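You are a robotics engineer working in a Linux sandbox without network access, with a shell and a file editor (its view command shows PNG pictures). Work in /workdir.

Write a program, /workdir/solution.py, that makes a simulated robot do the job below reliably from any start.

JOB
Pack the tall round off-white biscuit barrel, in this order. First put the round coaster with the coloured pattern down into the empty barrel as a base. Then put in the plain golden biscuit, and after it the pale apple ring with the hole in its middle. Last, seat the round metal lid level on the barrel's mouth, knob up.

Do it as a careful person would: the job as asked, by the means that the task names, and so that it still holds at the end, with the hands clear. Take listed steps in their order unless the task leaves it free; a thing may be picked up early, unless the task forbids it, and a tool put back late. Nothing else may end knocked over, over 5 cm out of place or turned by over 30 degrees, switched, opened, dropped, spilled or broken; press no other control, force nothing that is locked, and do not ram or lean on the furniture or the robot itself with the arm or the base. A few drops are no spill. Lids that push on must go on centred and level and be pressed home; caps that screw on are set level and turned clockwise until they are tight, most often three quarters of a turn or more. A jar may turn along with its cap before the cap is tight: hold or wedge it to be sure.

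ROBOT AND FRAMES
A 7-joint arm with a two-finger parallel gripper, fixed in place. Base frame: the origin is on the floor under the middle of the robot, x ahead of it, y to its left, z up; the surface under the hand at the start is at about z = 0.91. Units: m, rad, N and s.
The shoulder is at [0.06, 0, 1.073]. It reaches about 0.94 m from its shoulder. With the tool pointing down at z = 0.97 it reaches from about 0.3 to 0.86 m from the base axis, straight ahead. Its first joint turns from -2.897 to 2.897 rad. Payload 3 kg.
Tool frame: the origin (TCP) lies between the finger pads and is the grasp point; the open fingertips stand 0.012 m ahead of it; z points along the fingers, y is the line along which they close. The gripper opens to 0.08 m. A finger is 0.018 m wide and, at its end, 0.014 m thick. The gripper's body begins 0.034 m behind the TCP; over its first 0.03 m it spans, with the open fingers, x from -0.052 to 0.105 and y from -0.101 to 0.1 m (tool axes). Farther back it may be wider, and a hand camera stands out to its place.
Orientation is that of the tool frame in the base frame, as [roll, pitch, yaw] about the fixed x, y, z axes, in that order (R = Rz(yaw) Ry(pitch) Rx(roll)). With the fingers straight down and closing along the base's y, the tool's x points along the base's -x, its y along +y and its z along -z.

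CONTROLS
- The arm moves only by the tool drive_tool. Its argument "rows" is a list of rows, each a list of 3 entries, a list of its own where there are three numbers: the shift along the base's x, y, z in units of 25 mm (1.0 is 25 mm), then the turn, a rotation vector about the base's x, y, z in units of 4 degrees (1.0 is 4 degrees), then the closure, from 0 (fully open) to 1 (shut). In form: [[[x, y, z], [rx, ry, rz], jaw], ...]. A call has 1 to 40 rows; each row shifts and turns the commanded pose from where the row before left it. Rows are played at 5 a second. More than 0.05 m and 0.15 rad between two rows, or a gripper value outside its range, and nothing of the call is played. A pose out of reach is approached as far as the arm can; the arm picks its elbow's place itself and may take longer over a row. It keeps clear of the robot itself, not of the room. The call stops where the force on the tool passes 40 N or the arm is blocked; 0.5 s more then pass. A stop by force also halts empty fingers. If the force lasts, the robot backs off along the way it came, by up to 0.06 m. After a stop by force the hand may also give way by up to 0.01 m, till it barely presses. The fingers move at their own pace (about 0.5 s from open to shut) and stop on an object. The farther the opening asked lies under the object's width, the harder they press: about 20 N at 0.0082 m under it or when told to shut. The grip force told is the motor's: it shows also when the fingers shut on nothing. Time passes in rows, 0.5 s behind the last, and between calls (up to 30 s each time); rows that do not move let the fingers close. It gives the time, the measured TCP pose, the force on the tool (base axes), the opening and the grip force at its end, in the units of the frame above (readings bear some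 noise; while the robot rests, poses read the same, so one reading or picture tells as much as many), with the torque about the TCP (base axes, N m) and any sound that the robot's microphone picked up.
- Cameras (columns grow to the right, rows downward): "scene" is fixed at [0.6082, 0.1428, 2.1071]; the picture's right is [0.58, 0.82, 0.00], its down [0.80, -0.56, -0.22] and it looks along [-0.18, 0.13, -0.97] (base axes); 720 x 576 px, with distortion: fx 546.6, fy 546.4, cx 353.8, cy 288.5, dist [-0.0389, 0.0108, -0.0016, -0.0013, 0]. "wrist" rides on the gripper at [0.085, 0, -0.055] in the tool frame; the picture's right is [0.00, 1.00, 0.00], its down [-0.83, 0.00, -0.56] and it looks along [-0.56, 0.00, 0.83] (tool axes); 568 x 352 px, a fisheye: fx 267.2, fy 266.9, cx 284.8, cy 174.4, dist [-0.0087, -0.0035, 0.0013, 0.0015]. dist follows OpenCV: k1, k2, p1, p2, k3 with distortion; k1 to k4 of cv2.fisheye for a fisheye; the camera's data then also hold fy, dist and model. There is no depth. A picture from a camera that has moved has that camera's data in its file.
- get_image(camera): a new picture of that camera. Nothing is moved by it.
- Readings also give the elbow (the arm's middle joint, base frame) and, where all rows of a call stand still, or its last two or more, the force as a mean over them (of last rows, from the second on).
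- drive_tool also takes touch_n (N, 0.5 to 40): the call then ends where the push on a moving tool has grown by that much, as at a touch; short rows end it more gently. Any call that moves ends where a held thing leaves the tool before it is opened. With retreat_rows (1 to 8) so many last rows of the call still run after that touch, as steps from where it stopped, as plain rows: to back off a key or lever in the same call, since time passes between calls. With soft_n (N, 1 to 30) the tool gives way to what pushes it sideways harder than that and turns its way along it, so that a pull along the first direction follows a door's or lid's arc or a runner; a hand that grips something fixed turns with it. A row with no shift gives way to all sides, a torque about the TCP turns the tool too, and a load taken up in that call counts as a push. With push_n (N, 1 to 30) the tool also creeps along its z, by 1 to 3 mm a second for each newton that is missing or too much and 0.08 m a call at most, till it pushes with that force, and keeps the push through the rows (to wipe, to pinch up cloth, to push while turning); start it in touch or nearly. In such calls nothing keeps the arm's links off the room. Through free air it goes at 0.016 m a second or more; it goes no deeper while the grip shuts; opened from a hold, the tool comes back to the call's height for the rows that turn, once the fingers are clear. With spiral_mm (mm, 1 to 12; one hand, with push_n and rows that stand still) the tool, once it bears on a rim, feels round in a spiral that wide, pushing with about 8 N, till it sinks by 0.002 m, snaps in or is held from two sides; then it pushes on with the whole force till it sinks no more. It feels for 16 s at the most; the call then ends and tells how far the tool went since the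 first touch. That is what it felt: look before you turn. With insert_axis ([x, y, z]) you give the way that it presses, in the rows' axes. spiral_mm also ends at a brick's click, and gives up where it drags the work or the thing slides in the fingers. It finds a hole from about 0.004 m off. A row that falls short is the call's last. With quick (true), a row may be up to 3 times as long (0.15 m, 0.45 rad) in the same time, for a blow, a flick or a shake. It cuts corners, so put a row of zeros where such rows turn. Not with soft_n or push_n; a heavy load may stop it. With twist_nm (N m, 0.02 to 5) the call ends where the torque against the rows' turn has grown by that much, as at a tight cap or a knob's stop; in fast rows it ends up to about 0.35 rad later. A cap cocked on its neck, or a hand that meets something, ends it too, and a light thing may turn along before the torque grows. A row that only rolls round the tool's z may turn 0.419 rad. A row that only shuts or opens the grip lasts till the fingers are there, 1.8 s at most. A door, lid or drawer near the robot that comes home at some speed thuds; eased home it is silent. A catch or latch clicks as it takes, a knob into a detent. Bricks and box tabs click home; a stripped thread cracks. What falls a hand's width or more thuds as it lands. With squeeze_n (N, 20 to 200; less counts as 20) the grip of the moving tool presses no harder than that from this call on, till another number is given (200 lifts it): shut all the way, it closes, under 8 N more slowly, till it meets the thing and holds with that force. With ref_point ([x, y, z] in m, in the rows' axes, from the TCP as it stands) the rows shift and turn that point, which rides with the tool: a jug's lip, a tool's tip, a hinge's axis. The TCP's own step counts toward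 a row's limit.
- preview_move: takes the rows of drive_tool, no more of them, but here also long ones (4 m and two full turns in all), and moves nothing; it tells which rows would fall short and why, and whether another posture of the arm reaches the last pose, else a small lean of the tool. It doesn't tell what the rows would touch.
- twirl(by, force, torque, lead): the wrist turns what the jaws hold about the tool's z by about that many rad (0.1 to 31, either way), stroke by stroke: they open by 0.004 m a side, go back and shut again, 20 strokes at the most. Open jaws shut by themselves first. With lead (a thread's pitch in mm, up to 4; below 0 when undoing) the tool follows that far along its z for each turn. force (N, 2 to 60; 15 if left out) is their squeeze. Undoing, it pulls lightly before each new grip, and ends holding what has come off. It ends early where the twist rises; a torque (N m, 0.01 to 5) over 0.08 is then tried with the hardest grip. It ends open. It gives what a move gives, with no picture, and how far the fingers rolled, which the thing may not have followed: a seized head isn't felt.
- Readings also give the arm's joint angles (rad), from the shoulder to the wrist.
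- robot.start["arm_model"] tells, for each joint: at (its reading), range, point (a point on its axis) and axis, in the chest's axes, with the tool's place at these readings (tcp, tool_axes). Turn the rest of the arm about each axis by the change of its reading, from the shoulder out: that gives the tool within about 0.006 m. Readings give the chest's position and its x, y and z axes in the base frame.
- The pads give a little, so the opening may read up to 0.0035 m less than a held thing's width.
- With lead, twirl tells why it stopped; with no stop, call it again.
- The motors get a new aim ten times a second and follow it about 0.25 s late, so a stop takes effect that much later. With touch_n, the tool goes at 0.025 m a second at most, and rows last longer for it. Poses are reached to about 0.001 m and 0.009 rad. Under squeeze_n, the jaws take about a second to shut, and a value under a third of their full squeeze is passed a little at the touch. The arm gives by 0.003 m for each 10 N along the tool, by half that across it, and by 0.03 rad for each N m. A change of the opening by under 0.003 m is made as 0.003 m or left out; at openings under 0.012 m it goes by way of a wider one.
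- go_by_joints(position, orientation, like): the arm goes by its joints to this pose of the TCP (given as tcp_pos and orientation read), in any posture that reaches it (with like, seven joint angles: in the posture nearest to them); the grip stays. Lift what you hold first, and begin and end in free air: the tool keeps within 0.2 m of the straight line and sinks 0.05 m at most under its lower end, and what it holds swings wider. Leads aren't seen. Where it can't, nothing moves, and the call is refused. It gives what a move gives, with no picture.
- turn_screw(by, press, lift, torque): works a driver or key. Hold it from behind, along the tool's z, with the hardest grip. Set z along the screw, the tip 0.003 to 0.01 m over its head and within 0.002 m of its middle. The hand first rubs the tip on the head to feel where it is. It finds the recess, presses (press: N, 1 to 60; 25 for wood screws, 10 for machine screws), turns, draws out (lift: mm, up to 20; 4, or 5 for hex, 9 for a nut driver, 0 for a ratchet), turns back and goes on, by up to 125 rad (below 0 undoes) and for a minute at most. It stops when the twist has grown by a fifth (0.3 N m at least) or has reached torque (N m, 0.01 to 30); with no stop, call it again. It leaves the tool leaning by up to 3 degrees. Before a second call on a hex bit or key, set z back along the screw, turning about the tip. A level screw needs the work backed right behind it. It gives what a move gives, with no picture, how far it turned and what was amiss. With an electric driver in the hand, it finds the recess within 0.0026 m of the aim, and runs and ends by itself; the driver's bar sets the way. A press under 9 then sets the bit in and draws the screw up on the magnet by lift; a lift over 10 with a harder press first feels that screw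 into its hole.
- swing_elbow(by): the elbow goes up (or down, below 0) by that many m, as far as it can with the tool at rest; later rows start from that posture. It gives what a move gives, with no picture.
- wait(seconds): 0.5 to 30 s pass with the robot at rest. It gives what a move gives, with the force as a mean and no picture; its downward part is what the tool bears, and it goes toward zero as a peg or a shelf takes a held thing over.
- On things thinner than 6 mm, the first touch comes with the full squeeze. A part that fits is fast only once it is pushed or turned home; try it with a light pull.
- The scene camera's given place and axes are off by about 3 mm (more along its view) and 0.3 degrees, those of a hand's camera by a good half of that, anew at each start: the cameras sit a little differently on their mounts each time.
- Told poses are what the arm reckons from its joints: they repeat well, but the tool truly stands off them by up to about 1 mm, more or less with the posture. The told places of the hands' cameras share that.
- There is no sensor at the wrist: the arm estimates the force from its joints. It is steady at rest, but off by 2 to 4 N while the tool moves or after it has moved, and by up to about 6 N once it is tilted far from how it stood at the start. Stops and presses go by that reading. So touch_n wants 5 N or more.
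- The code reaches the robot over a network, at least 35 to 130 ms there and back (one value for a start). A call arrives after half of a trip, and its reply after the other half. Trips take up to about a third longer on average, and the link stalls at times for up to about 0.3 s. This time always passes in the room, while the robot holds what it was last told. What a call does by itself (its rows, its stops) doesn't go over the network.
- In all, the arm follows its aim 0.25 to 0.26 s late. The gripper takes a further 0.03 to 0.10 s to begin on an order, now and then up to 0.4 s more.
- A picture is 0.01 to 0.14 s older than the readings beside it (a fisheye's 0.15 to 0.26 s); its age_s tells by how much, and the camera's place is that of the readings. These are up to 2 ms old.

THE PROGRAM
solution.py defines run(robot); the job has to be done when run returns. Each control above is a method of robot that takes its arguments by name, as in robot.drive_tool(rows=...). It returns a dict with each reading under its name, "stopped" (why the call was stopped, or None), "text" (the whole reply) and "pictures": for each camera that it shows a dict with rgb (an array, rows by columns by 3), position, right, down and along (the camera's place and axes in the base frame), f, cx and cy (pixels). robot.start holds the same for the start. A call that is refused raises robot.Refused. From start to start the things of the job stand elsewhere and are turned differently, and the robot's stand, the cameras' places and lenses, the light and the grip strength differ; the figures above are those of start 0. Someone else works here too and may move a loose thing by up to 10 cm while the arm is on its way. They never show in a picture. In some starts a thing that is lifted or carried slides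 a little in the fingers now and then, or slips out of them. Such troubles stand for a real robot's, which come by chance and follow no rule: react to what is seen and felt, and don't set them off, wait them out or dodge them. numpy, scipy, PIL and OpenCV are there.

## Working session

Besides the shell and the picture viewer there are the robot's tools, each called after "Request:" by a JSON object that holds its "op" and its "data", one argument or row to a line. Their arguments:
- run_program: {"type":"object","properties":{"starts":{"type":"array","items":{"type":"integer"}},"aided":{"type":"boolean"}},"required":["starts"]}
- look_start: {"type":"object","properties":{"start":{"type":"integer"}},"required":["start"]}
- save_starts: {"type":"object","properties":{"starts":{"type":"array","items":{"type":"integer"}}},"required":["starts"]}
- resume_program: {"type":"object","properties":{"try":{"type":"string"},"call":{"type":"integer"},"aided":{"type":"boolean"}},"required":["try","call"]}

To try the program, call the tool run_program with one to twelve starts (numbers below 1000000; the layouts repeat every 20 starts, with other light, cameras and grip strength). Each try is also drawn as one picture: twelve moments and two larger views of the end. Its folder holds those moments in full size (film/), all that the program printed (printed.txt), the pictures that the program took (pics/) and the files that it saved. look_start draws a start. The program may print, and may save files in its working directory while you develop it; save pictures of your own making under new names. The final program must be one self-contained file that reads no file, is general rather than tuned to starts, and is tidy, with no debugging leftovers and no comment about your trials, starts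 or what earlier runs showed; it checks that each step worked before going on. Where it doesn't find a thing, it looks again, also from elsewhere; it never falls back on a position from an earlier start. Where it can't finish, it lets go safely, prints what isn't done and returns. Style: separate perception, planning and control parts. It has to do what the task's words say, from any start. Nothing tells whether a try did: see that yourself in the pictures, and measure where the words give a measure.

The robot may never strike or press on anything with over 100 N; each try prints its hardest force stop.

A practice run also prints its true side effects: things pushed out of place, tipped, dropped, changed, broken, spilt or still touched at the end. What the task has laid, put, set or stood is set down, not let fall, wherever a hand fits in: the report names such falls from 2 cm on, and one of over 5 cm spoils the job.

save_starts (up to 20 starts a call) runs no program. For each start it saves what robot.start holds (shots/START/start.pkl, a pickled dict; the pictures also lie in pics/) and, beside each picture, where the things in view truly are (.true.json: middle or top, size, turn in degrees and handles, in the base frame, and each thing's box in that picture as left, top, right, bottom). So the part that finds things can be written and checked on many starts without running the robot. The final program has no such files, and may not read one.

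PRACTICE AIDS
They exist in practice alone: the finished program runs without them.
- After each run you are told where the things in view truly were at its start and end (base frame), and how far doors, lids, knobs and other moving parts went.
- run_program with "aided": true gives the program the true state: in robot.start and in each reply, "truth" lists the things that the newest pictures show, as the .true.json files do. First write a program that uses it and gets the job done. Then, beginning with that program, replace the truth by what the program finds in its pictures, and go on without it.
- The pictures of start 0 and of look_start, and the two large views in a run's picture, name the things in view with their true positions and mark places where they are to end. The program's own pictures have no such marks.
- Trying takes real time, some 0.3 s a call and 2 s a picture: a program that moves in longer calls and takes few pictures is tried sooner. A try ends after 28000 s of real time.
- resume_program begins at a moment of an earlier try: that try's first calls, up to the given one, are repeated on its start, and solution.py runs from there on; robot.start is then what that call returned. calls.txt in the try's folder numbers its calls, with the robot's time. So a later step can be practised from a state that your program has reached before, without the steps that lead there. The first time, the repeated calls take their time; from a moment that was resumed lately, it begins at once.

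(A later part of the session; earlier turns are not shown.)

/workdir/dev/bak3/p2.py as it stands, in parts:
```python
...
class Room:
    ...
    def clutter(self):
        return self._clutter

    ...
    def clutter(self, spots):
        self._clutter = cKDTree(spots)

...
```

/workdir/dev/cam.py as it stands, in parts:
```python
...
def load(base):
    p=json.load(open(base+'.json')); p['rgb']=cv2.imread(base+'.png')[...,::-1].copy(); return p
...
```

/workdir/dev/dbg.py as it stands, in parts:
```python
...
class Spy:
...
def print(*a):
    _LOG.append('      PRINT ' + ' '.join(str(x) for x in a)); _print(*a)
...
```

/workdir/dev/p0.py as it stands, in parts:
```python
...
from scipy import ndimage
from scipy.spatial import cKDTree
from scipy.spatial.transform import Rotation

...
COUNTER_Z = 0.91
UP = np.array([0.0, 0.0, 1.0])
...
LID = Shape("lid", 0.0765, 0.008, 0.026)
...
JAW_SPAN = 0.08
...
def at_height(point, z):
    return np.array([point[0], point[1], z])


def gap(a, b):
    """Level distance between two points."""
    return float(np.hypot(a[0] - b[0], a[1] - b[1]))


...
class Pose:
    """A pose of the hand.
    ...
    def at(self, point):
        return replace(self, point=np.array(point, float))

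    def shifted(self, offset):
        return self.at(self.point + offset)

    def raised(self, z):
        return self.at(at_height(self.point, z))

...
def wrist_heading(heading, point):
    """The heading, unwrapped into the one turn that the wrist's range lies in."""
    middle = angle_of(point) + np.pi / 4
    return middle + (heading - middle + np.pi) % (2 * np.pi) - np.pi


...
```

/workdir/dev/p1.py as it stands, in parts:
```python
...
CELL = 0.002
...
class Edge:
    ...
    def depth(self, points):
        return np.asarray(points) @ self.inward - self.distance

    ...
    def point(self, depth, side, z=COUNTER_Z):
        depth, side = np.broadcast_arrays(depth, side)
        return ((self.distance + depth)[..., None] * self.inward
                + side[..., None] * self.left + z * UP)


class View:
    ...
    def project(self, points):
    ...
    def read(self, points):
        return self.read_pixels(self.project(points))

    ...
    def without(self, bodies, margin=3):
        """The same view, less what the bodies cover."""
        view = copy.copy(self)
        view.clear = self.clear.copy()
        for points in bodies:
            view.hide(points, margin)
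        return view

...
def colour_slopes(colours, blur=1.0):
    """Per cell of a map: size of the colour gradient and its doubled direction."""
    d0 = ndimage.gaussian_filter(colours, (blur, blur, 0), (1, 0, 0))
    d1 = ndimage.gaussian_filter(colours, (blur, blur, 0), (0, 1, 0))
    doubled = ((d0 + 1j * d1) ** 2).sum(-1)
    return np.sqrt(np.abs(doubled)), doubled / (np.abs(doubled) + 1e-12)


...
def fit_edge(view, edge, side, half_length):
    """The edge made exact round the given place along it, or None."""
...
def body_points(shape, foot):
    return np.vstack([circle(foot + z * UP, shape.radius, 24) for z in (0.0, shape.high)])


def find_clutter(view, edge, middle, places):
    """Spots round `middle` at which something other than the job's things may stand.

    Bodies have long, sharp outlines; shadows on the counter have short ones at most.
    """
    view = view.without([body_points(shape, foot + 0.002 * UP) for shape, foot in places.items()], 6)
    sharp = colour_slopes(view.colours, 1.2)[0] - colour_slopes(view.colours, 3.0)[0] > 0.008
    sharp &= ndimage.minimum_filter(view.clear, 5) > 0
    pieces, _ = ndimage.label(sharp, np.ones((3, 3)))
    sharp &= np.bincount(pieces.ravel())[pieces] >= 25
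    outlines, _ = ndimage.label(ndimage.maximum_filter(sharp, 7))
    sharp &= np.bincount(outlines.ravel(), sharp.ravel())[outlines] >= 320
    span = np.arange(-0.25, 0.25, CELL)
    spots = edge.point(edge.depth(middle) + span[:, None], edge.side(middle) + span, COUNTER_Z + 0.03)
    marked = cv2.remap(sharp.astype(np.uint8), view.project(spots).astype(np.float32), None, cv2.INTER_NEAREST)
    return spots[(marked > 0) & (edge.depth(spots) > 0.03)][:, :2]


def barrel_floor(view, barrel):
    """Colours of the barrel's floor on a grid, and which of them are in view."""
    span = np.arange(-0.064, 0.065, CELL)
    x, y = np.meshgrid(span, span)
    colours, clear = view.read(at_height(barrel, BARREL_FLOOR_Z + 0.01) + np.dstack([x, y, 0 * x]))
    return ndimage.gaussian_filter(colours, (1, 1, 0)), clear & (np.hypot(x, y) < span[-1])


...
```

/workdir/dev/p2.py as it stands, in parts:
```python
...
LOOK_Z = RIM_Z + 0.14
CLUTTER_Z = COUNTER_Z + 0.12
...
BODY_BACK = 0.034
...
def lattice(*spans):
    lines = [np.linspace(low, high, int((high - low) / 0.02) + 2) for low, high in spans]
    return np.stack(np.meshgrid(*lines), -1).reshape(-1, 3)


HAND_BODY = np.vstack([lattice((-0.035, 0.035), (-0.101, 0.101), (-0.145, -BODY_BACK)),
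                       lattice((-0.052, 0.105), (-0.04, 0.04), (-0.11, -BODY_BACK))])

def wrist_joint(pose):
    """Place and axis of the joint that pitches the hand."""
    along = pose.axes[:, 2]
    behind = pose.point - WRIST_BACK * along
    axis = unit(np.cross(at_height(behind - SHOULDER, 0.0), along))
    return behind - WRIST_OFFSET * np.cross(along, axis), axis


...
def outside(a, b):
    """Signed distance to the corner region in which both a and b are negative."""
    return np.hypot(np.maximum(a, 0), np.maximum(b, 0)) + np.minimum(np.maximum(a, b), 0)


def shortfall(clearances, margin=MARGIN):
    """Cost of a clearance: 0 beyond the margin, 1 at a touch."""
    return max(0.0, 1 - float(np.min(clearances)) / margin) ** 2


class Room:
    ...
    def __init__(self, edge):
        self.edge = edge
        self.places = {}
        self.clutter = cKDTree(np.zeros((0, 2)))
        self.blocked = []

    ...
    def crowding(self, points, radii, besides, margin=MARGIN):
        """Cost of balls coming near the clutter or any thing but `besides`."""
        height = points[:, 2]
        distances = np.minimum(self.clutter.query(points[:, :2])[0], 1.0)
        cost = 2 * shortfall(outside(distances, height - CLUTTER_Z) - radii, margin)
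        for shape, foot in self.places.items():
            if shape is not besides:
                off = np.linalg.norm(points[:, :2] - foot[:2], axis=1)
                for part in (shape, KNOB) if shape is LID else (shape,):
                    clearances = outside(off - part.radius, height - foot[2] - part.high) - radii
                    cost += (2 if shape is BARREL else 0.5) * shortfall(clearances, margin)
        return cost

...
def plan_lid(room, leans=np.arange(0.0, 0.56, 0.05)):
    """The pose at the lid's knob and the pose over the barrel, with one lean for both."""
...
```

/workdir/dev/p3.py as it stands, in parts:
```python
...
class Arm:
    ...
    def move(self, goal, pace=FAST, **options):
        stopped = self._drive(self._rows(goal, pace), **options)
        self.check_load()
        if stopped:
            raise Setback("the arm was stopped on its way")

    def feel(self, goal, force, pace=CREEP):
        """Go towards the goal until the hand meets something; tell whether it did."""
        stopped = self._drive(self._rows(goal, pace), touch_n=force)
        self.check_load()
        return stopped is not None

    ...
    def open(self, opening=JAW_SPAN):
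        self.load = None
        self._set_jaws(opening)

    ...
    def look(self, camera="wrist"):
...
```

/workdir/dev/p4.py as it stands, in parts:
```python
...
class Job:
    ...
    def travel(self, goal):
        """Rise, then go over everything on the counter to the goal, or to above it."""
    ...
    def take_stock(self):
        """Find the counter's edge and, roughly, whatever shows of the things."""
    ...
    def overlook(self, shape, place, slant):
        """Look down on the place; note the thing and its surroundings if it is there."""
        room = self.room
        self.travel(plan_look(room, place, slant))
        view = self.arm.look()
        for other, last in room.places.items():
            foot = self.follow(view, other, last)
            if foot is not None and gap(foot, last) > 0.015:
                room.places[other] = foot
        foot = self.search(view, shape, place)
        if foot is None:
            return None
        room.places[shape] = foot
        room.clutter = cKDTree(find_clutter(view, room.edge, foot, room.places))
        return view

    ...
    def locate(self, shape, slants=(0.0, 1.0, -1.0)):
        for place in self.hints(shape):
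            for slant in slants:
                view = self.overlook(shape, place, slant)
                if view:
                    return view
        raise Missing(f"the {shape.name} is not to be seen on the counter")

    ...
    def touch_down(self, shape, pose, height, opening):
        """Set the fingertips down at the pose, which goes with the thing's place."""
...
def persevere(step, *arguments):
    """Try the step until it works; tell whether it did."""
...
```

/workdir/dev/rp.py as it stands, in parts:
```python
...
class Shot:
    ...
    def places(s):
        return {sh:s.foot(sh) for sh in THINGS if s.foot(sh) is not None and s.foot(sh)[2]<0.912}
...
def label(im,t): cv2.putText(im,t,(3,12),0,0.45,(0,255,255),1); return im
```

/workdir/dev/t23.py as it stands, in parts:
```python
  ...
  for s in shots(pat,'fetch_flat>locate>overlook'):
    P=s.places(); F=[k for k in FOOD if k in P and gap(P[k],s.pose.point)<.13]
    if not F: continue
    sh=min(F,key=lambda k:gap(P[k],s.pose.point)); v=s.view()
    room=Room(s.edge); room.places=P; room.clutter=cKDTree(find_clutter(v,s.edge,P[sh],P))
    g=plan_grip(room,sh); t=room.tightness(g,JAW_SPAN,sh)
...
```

```bash
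cd /workdir/dev; cat > x5.py <<'E'

def run(robot):
    spy=Spy(robot); job=Job(spy); arm=job.arm
    def go(o,n=3,**k):
        r=robot.drive_tool(rows=[[[0,0,0],[0,0,0],1-o/80]]*n,**k); return '%.1f/%.0f%s'%(r['width']*1e3,r['gripper_force'],'!' if r['stopped'] else '')
    def setup():
        job.locate(LID); job.touch_down(LID,plan_lid(job.room)[0],0.022,JAW_SPAN); arm.move(arm.pose.shifted(0.0015*UP))
    try:
        job.take_stock(); persevere(setup)
        for name,step,n,sq in (('3.1 x3',3.1,3,20),('3.1 x1',3.1,1,20),('5 x3',5,3,20),('5 x1',5,1,20),('3.1 x3 200',3.1,3,200)):
            out=[]
            for o in (26.2,25.9,25.6,25.3,25.0,24.6,24.2,23.5):
                for k in range(3):
                    go(38); go(o+step,n,squeeze_n=sq)
                    out.append(('[%.1f]'%o if k==0 else '')+go(o,n,squeeze_n=sq))
            print(name,' '.join(out))
        go(60)
    except Setback as s: print(s)
    finally:
        open('log.txt', 'w').write('\n'.join(_LOG) + '\n'); pickle.dump(_META, open('meta.pkl', 'wb'))
E
cat p0.py p1.py p2.py p3.py p4.py dbg.py x5.py > ../solution.py
```

```text
(no output)
```

Request:
{"op": "run_program", "data": {
  "starts": [5,3],
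  "aided": true
}}

```text
start 5: the program ran to its end; ended at 494 s after 372 calls; force stops 0; side effects: none; picture: runs/026_start5/film.png
truly, at the start (base frame, m): coaster middle [0.301, 0.557, 0.913], turned 148.0 degrees; biscuit barrel middle [0.501, 0.49, 1.0], turned -84.0 degrees; biscuit middle [0.238, 0.65, 0.914], turned -46.0 degrees; apple ring middle [0.528, 0.283, 0.914], turned -90.0 degrees; biscuit barrel lid middle [0.772, 0.154, 0.934], turned -155.0 degrees
truly, at the end (base frame, m): coaster middle [0.301, 0.557, 0.913], turned 148.0 degrees; biscuit barrel middle [0.501, 0.49, 1.0], turned -84.0 degrees; biscuit middle [0.238, 0.65, 0.914], turned -46.0 degrees; apple ring middle [0.528, 0.283, 0.914], turned -90.0 degrees; biscuit barrel lid middle [0.772, 0.153, 0.934], turned -155.0 degrees; toaster middle [0.946, 0.284, 0.997], turned 45.0 degrees; toaster lever middle [0.968, 0.263, 1.031], slid to -0.0 (shut 0.0, open 0.07); top alcove drawer middle [0.729, 0.323, 0.781], slid to 0.0 (shut 0.0, open 0.4); kettle base middle [0.865, 0.487, 0.921], turned 155.0 degrees; kettle middle [0.836, 0.501, 1.024], turned 155.0 degrees
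truly, parts that move: toaster lever slides from 0 (shut) to 70 (open) mm: -0 at the start, -0 to -0 on the way, -0 at the end; kettle lid turns from 0 (shut) to 82 (open) degrees: -0 at the start, -0 to -0 on the way, -0 at the end; top alcove drawer slides from 0 (shut) to 400 (open) mm: 0 at the start, 0 to 0 on the way, 0 at the end
3.1 x3 [26.2]26.5/0 26.5/0 26.5/0 [25.9]26.5/0 26.5/0 25.7/2 [25.6]25.9/0 25.9/0 25.9/0 [25.3]25.6/3 24.8/38! 25.6/3 [25.0]24.8/40! 24.8/38! 24.8/39! [24.6]25.2/19 25.2/19 25.0/19 [24.2]25.2/18 25.2/19 25.2/19 [23.5]25.0/20 25.0/20 25.2/18
3.1 x1 [26.2]26.3/0 26.3/0 26.3/0 [25.9]26.3/0 26.3/0 26.3/0 [25.6]25.7/2 25.9/0 25.9/0 [25.3]25.6/3 25.0/39 25.7/2 [25.0]24.8/39! 24.8/39! 24.8/40! [24.6]25.2/18 25.2/19 25.2/19 [24.2]25.2/19 25.2/20 25.2/20 [23.5]25.0/20 25.0/20 25.0/20
5 x3 [26.2]26.1/0 26.1/0 26.1/0 [25.9]26.1/0 26.1/0 26.1/0 [25.6]25.7/1 25.9/1 25.9/0 [25.3]25.6/2 24.8/39! 25.6/4 [25.0]24.8/39! 24.8/39! 24.8/40! [24.6]25.2/19 25.2/19 25.0/19 [24.2]25.0/19 25.2/19 25.0/19 [23.5]25.0/20 25.0/20 25.0/20
5 x1 [26.2]26.1/0 26.1/0 26.1/0 [25.9]26.3/0 26.3/0 26.3/0 [25.6]25.7/2 25.7/1 25.9/0 [25.3]25.6/3 25.6/3 24.8/38! [25.0]24.8/39 25.0/39 24.8/39! [24.6]25.2/20 25.2/20 25.2/19 [24.2]25.2/19 25.2/19 25.2/19 [23.5]25.0/20 25.0/20 25.0/20
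3.1 x3 200 [26.2]26.1/0 26.1/0 26.1/0 [25.9]26.1/0 26.1/0 26.1/0 [25.6]25.7/2 25.7/1 25.9/0 [25.3]25.6/3 24.8/38! 25.6/3 [25.0]24.8/39! 24.8/39! 24.8/39! [24.6]25.2/19 25.2/19 25.2/19 [24.2]25.2/19 25.2/19 25.2/19 [23.5]25.2/19 25.2/20 25.2/19

start 3: the program ran to its end; ended at 490 s after 372 calls; force stops 0; side effects: none; picture: runs/026_start3/film.png
truly, at the start (base frame, m): coaster middle [0.303, 0.54, 0.913], turned -138.0 degrees; biscuit barrel middle [0.468, 0.482, 1.0], turned -21.0 degrees; biscuit middle [0.198, 0.653, 0.914], turned 26.0 degrees; apple ring middle [0.643, 0.342, 0.914], turned 163.0 degrees; biscuit barrel lid middle [0.702, 0.158, 0.934], turned -108.0 degrees
truly, at the end (base frame, m): coaster middle [0.303, 0.54, 0.913], turned -138.0 degrees; biscuit barrel middle [0.468, 0.482, 1.0], turned -21.0 degrees; biscuit middle [0.198, 0.653, 0.914], turned 26.0 degrees; apple ring middle [0.643, 0.342, 0.914], turned 163.0 degrees; biscuit barrel lid middle [0.702, 0.158, 0.934], turned -109.0 degrees; top alcove drawer middle [0.729, 0.323, 0.781], slid to 0.0 (shut 0.0, open 0.4); toaster middle [0.946, 0.284, 0.997], turned 45.0 degrees; toaster lever middle [0.968, 0.263, 1.031], slid to -0.0 (shut 0.0, open 0.07); kettle base middle [0.865, 0.487, 0.921], turned 155.0 degrees; kettle middle [0.836, 0.501, 1.024], turned 155.0 degrees; middle alcove drawer middle [0.712, 0.306, 0.539], slid to 0.0 (shut 0.0, open 0.4)
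truly, parts that move: toaster lever slides from 0 (shut) to 70 (open) mm: -0 at the start, -0 to -0 on the way, -0 at the end; kettle lid turns from 0 (shut) to 82 (open) degrees: -0 at the start, -0 to -0 on the way, -0 at the end; top alcove drawer slides from 0 (shut) to 400 (open) mm: 0 at the start, 0 to 0 on the way, 0 at the end; middle alcove drawer slides from 0 (shut) to 400 (open) mm: 0 at the start, 0 to 0 on the way, 0 at the end
3.1 x3 [26.2]26.5/0 26.2/0 26.2/0 [25.9]26.2/0 26.2/0 26.2/0 [25.6]25.5/2 25.8/0 25.8/1 [25.3]25.5/3 25.8/1 24.8/39! [25.0]24.8/39! 24.8/40! 24.8/40! [24.6]25.2/19 25.2/19 25.2/20 [24.2]25.2/19 25.2/19 25.2/20 [23.5]25.2/20 25.2/20 25.2/20
3.1 x1 [26.2]25.8/0 25.8/0 25.8/0 [25.9]25.8/0 25.8/0 25.8/0 [25.6]25.8/0 25.8/0 25.8/0 [25.3]25.2/39 25.5/3 25.8/2 [25.0]24.8/40! 24.8/40! 24.8/40! [24.6]25.2/19 25.2/20 25.2/19 [24.2]25.2/20 25.2/20 25.2/20 [23.5]25.2/20 25.2/19 25.2/20
5 x3 [26.2]26.2/0 26.2/0 26.2/0 [25.9]26.2/0 26.2/0 26.2/0 [25.6]25.8/2 25.8/1 25.8/0 [25.3]25.5/3 24.8/38! 25.5/2 [25.0]24.8/40! 24.8/40! 24.8/40! [24.6]25.2/19 25.2/19 25.2/20 [24.2]25.2/20 25.2/20 25.2/20 [23.5]25.2/20 25.2/20 25.2/20
5 x1 [26.2]26.2/0 26.5/0 26.9/0 [25.9]25.8/0 25.8/0 25.8/0 [25.6]25.8/0 25.8/0 25.8/0 [25.3]25.5/3 24.8/38! 25.5/3 [25.0]24.8/40! 25.2/40 25.2/40 [24.6]25.2/19 25.2/20 25.2/19 [24.2]25.2/20 25.2/19 25.2/19 [23.5]25.2/20 25.2/19 25.2/20
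3.1 x3 200 [26.2]26.2/0 26.2/0 26.2/0 [25.9]26.2/0 26.2/0 26.2/0 [25.6]25.8/2 25.8/0 25.8/0 [25.3]25.5/3 24.8/38! 25.5/3 [25.0]24.8/40! 24.8/39! 24.8/39! [24.6]25.2/20 25.2/20 25.2/19 [24.2]25.2/19 25.2/20 25.2/19 [23.5]25.2/19 25.2/19 25.2/20
```

```bash
cd /workdir; grep -B1 'slipped' runs/019_start14/log.txt runs/01[0-8]*/log.txt | grep -v PRINT | head -8 | cut -c1-60; grep -h -B3 'slipped' runs/019_start14/log.txt | sed 's/ \S*>\(\w*>\w*\) / \1 /' | cut -c1-170; python3 - <<'E'
import pickle
A=pickle.load(open('/workdir/dev/alltruth.pkl','rb'))
for n in ('biscuit','apple ring','coaster'): print(n,{tuple(T[n]['size']) for T in A.values() if n in T})
E
cd dev; cat > x6.py <<'E'

def run(robot):
    spy=Spy(robot); job=Job(spy); arm=job.arm
    try:
        job.take_stock(); room=job.room; e=room.edge
        job.travel(Pose(e.point(-0.0,0.1,LOOK_Z),wrist_heading(e.angle,e.point(0,0.1)),np.zeros(3)))
        e=fit_edge(arm.look(),e,0.1,0.2) or e; print(e)
        for back in (0.045,0.064,0.09):
            out=[]
            for h in (-90,-60,-30,-15,0,15,30,60,90):
                p=Pose(e.point(-0.135,0.1,COUNTER_Z-back),e.angle+np.radians(h),np.zeros(3))
                arm.move(p.raised(1.0)); arm.move(p)
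                arm.feel(p.shifted(0.12*e.inward),6,0.004)
                out.append('%d:%.1f'%(h,-1000*e.depth(arm.pose.point)))
                arm.move(p); arm.move(p.raised(1.0))
            print(back,' '.join(out))
    except Setback as s: print(s)
    finally:
        open('log.txt', 'w').write('\n'.join(_LOG) + '\n'); pickle.dump(_META, open('meta.pkl', 'wb'))
E
cat p0.py p1.py p2.py p3.py p4.py dbg.py x6.py > ../solution.py
```

```text
runs/019_start14/log.txt- 91 [149] centre_over_barrel>travel
--
runs/014_start15/log.txt- 90 [144] drop_in>centre_over_barre
--
runs/014_start7/log.txt- 41 [73] drop_in>centre_over_barrel>
--
runs/014_start7/log.txt-251 [418] close_barrel>put_back>trav
--
 89 [146] lift>move  p=[0.6037, -0.2281, 0.953] F=[-1.1, -0.4, 0.5] w=0.0661 g=5.4  
 90 [148] travel>move  p=[0.6045, -0.2275, 1.1317] F=[0.5, -1.9, 1.6] w=0.065 g=0.1 stopped in row 6: the held thing left the tool; the commanded pose is now the measured
 91 [149] open>_set_jaws  p=[0.6046, -0.2276, 1.1317] F=[0.7, -2.0, 1.7] w=0.08 g=0.1  
      PRINT Setback: the apple ring slipped out of the fingers.
biscuit {(0.062, 0.062, 0.008)}
apple ring {(0.07, 0.067, 0.008)}
coaster {(0.092, 0.092, 0.006)}
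```

Request:
{"op": "run_program", "data": {
  "starts": [6],
  "aided": true
}}

```text
start 6: the program ran to its end; ended at 299 s after 137 calls; force stops 4, the hardest at 40 N; side effects: none; picture: runs/027_start6/film.png
truly, at the start (base frame, m): coaster middle [0.34, 0.537, 0.913], turned 45.0 degrees; biscuit barrel middle [0.544, 0.446, 1.0], turned 9.0 degrees; biscuit middle [0.282, 0.638, 0.914], turned 101.0 degrees; apple ring middle [0.617, 0.274, 0.914], turned 66.0 degrees; biscuit barrel lid middle [0.821, 0.114, 0.934], turned 173.0 degrees
truly, at the end (base frame, m): coaster middle [0.34, 0.537, 0.913], turned 45.0 degrees; biscuit barrel middle [0.544, 0.446, 1.0], turned 9.0 degrees; biscuit middle [0.282, 0.638, 0.914], turned 101.0 degrees; apple ring middle [0.617, 0.274, 0.914], turned 66.0 degrees; biscuit barrel lid middle [0.821, 0.114, 0.934], turned 173.0 degrees; bowl middle [0.184, 0.749, 0.958], turned 45.0 degrees
truly, parts that move: corner cupboard door turns from 0 (shut) to 82 (open) degrees: 0 at the start, 0 to 0 on the way, 0 at the end
Edge(angle=np.float64(0.7869137235177844), distance=0.5227403296503197)
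0.045 -90:92.8 -60:86.0 -30:55.0 -15:32.9 0:14.4 15:34.4 30:55.8 60:86.8 90:93.3
0.064 -90:94.5 -60:86.0 -30:56.1 -15:47.1 0:44.9 15:46.9 30:58.9 60:87.9 90:93.2
0.09 -90:95.6 -60:86.0 -30:57.0 -15:47.2 0:44.7 15:47.2 30:59.5 60:87.6 90:93.1
```

```bash
cd /workdir/dev; python3 - <<'E'
s=open('p2.py').read()
old=s[s.index('HAND_BODY = '):s.index('def wrist_joint')]
new='''HAND_BODY = np.vstack([lattice((-0.022, 0.022), (-0.101, 0.101), (-0.125, -BODY_BACK)),
                       lattice((-0.052, 0.035), (-0.02, 0.02), (-0.145, -0.048)),
                       lattice((0.035, 0.105), (-0.025, 0.025), (-0.11, -BODY_BACK))])


'''
s=s.replace(old,new)
s=s.replace("        self.clutter = cKDTree(np.zeros((0, 2)))\n","        self.clutter = None\n")
s=s.replace('''        distances = np.minimum(self.clutter.query(points[:, :2])[0], 1.0)
        cost = 2 * shortfall(outside(distances, height - CLUTTER_Z) - radii, margin)
''','''        cost = 2 * shortfall(outside(self.clutter.distance(points), height - CLUTTER_Z) - radii, margin)
''')
open('p2.py','w').write(s)

s=open('p1.py').read()
old=s[s.index('def find_clutter('):s.index('def barrel_floor(')]
new='''def body_outlines(view):
    """Pixels on long, sharp outlines. Shadows on the counter have short ones at most."""
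    sharp = colour_slopes(view.colours, 1.2)[0] - colour_slopes(view.colours, 3.0)[0] > 0.008
    sharp &= ndimage.minimum_filter(view.clear, 5) > 0
    pieces, _ = ndimage.label(sharp, np.ones((3, 3)))
    sharp &= np.bincount(pieces.ravel())[pieces] >= 25
    outlines, _ = ndimage.label(ndimage.maximum_filter(sharp, 7))
    return sharp & (np.bincount(outlines.ravel(), sharp.ravel())[outlines] >= 320)


class Clutter:
    """A map of where bodies other than the job's things may stand round `middle`.

    Seen from the middle, all that lies behind an outline counts as taken.
    """
    HALF_SIZE = 0.26

    def __init__(self, view, edge, middle, places):
        view = view.without([body_points(shape, foot + 0.002 * UP) for shape, foot in places.items()], 6)
        span = np.arange(-self.HALF_SIZE, self.HALF_SIZE, CELL)
        x, y = np.meshgrid(span, span, indexing="ij")
        spots = at_height(middle, COUNTER_Z) + np.dstack([x, y, np.full_like(x, 0.04)])
        pixels = view.project(spots).astype(np.float32)
        on_counter = edge.depth(spots) > 0.03
        marked = on_counter & (cv2.remap(np.uint8(body_outlines(view)), pixels, None, cv2.INTER_NEAREST) > 0)
        radius, sector = np.hypot(x, y), np.degrees(np.arctan2(y, x)).astype(int) % 360
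        nearest = np.ones(360)
        np.minimum.at(nearest, sector[marked], radius[marked])
        taken = on_counter & (radius >= ndimage.grey_opening(nearest, 15, mode="wrap")[sector])
        self.corner = spots[0, 0, :2]
        self.distances = CELL * (ndimage.distance_transform_edt(~taken) - ndimage.distance_transform_edt(taken))
        if not taken.any():
            self.distances[:] = 1.0

    def distance(self, points):
        """Level distance from the clutter; below 0 inside it."""
        return ndimage.map_coordinates(self.distances, (points[:, :2] - self.corner).T / CELL,
                                       order=1, mode="nearest")


'''
s=s.replace(old,new); open('p1.py','w').write(s)
s=open('p0.py').read().replace("from scipy.spatial import cKDTree\n",""); open('p0.py','w').write(s)
s=open('p4.py').read().replace("cKDTree(find_clutter(view, room.edge, foot, room.places))","Clutter(view, room.edge, foot, room.places)"); open('p4.py','w').write(s)
s=open('t23.py').read().replace("cKDTree(find_clutter(v,s.edge,P[sh],P))","Clutter(v,s.edge,P[sh],P)").replace("gap(P[k],s.pose.point)<.13","gap(P[k],s.pose.point)<.17"); open('t23.py','w').write(s)
E
sed -i "s/^for name,z,w,leans,off in (.*/for name,z,w,leans,off in (('grip lean<=.4',0,.08,(0,.2,.3,.4),0),('grip flipped',0,.08,(-.2,-.4,-.6,-.8),0)):/" t21.py; python3 t21.py; python3 t23.py '019*' '020*' '015*'
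```

```text
grip lean<=.4 [-0.19 -0.17 -0.15 -0.13 -0.11 -0.09 -0.07 -0.05]
 n0.06   92   73   54   37   19    3    .    .
 n0.08   85   66   47   28   10    .    .    .
 n0.10   79   59   42   22    3    .    .    .
 n0.12   74   55   36   19    0    .    .    .
 n0.14   64   53   34   14   -4    .    .    .
 n0.16   48   36   25   12   -5    .    .    .
 n0.18   43   23    9   -2  -13    .    .    .
 n0.20   31   17    1  -17    .    .    .    .
 n0.22   14    3    .    .    .    .    .    .
 n0.24   -1    .    .    .    .    .    .    .
grip flipped [-0.19 -0.17 -0.15 -0.13 -0.11 -0.09 -0.07 -0.05]
 n0.06   80   62   44   29   18    5    .    .
 n0.08   74   56   38   23   10    .    .    .
 n0.10   70   52   34   20    5    .    .    .
 n0.12   67   48   31   18    5    .    .    .
 n0.14   64   47   29   15    5    .    .    .
 n0.16   50   36   25   13    4    .    .    .
 n0.18   34   23   10    5   -4    .    .    .
 n0.20   18    8    3   -6    .    .    .    .
 n0.22    5    1    .    .    .    .    .    .
 n0.24   -3    .    .    .    .    .    .    .
019_start13#72 appl tight 0.04 h119 l0.15 true  18 lid
019_start15#45 bisc tight 0.07 h60 l0.25 true  16 bowl
019_start15#76 appl tight 0.01 h-54 l-0.10 true  21 lid
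019_start17#45 bisc tight 0.13 h57 l0.25 true  24 bowl
019_start17#55 bisc tight 18.68 h59 l0.40 true -15 bowl | rake way -130 h8 l0.00 tight 3.35 true -16 bowl (0.8s)
019_start17#63 bisc tight 18.48 h59 l0.55 true -16 bowl | rake way -130 h18 l0.10 tight 3.11 true -17 bowl (0.8s)
019_start17#71 bisc tight 15.39 h59 l0.45 true -15 bowl | rake way -130 h18 l0.10 tight 3.59 true -17 bowl (0.8s)
019_start17#79 bisc tight 17.66 h59 l0.50 true -15 bowl | rake way -130 h8 l0.00 tight 3.29 true -15 bowl (0.8s)
019_start17#87 bisc tight 22.97 h49 l0.35 true -24 bowl | rake way -130 h8 l0.10 tight 3.15 true -12 bowl (0.8s)
019_start18#81 appl tight 0.03 h103 l0.20 true  32 kettle
019_start9#45 bisc tight 0.05 h55 l0.15 true  32 bowl
019_start9#74 appl tight 0.02 h42 l0.10 true  29 barrel
020_start0#45 bisc tight 0.18 h55 l0.25 true  30 bowl
020_start12#57 bisc tight 0.00 h61 l0.10 true  24 bowl
020_start12#86 appl tight 0.93 h120 l0.30 true  14 kettle | rake way -119 h88 l0.10 tight 0.79 true  17 lid (0.8s)
020_start16#45 bisc tight 0.84 h56 l0.30 true  16 bowl | rake way -119 h35 l0.10 tight 0.14 true  17 bowl (0.8s)
020_start16#54 bisc tight 0.60 h56 l0.30 true  16 bowl | rake way -119 h-5 l0.00 tight 0.27 true  17 bowl (0.8s)
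020_start16#62 bisc tight 0.65 h56 l0.30 true  16 bowl | rake way -119 h85 l0.10 tight 0.03 true  24 bowl (0.8s)
020_start16#70 bisc tight 0.78 h56 l0.30 true  17 bowl | rake way -119 h35 l0.10 tight 0.11 true  18 bowl (0.8s)
020_start16#78 bisc tight 0.47 h56 l0.30 true  17 bowl | rake way -119 h85 l0.00 tight 0.13 true  20 bowl (0.8s)
020_start16#86 bisc tight 0.84 h56 l0.30 true  17 bowl | rake way -119 h-5 l0.00 tight 0.30 true  17 bowl (0.8s)
020_start19#45 bisc tight 0.07 h52 l0.25 true  19 bowl
020_start2#45 bisc tight 0.05 h66 l0.25 true  21 bowl
020_start3#43 bisc tight 0.06 h58 l0.25 true  26 bowl
020_start3#72 appl tight 0.01 h-37 l-0.05 true  22 lid
020_start6#43 bisc tight 0.02 h51 l0.15 true  26 bowl
015_start15#45 bisc tight 0.04 h60 l0.30 true  19 bowl
015_start4#43 bisc tight 0.16 h54 l0.30 true  18 bowl
015_start4#69 appl tight 1.59 h112 l0.20 true  14 kettle | rake way -119 h80 l0.20 tight 0.06 true  31 barrel (0.8s)
```

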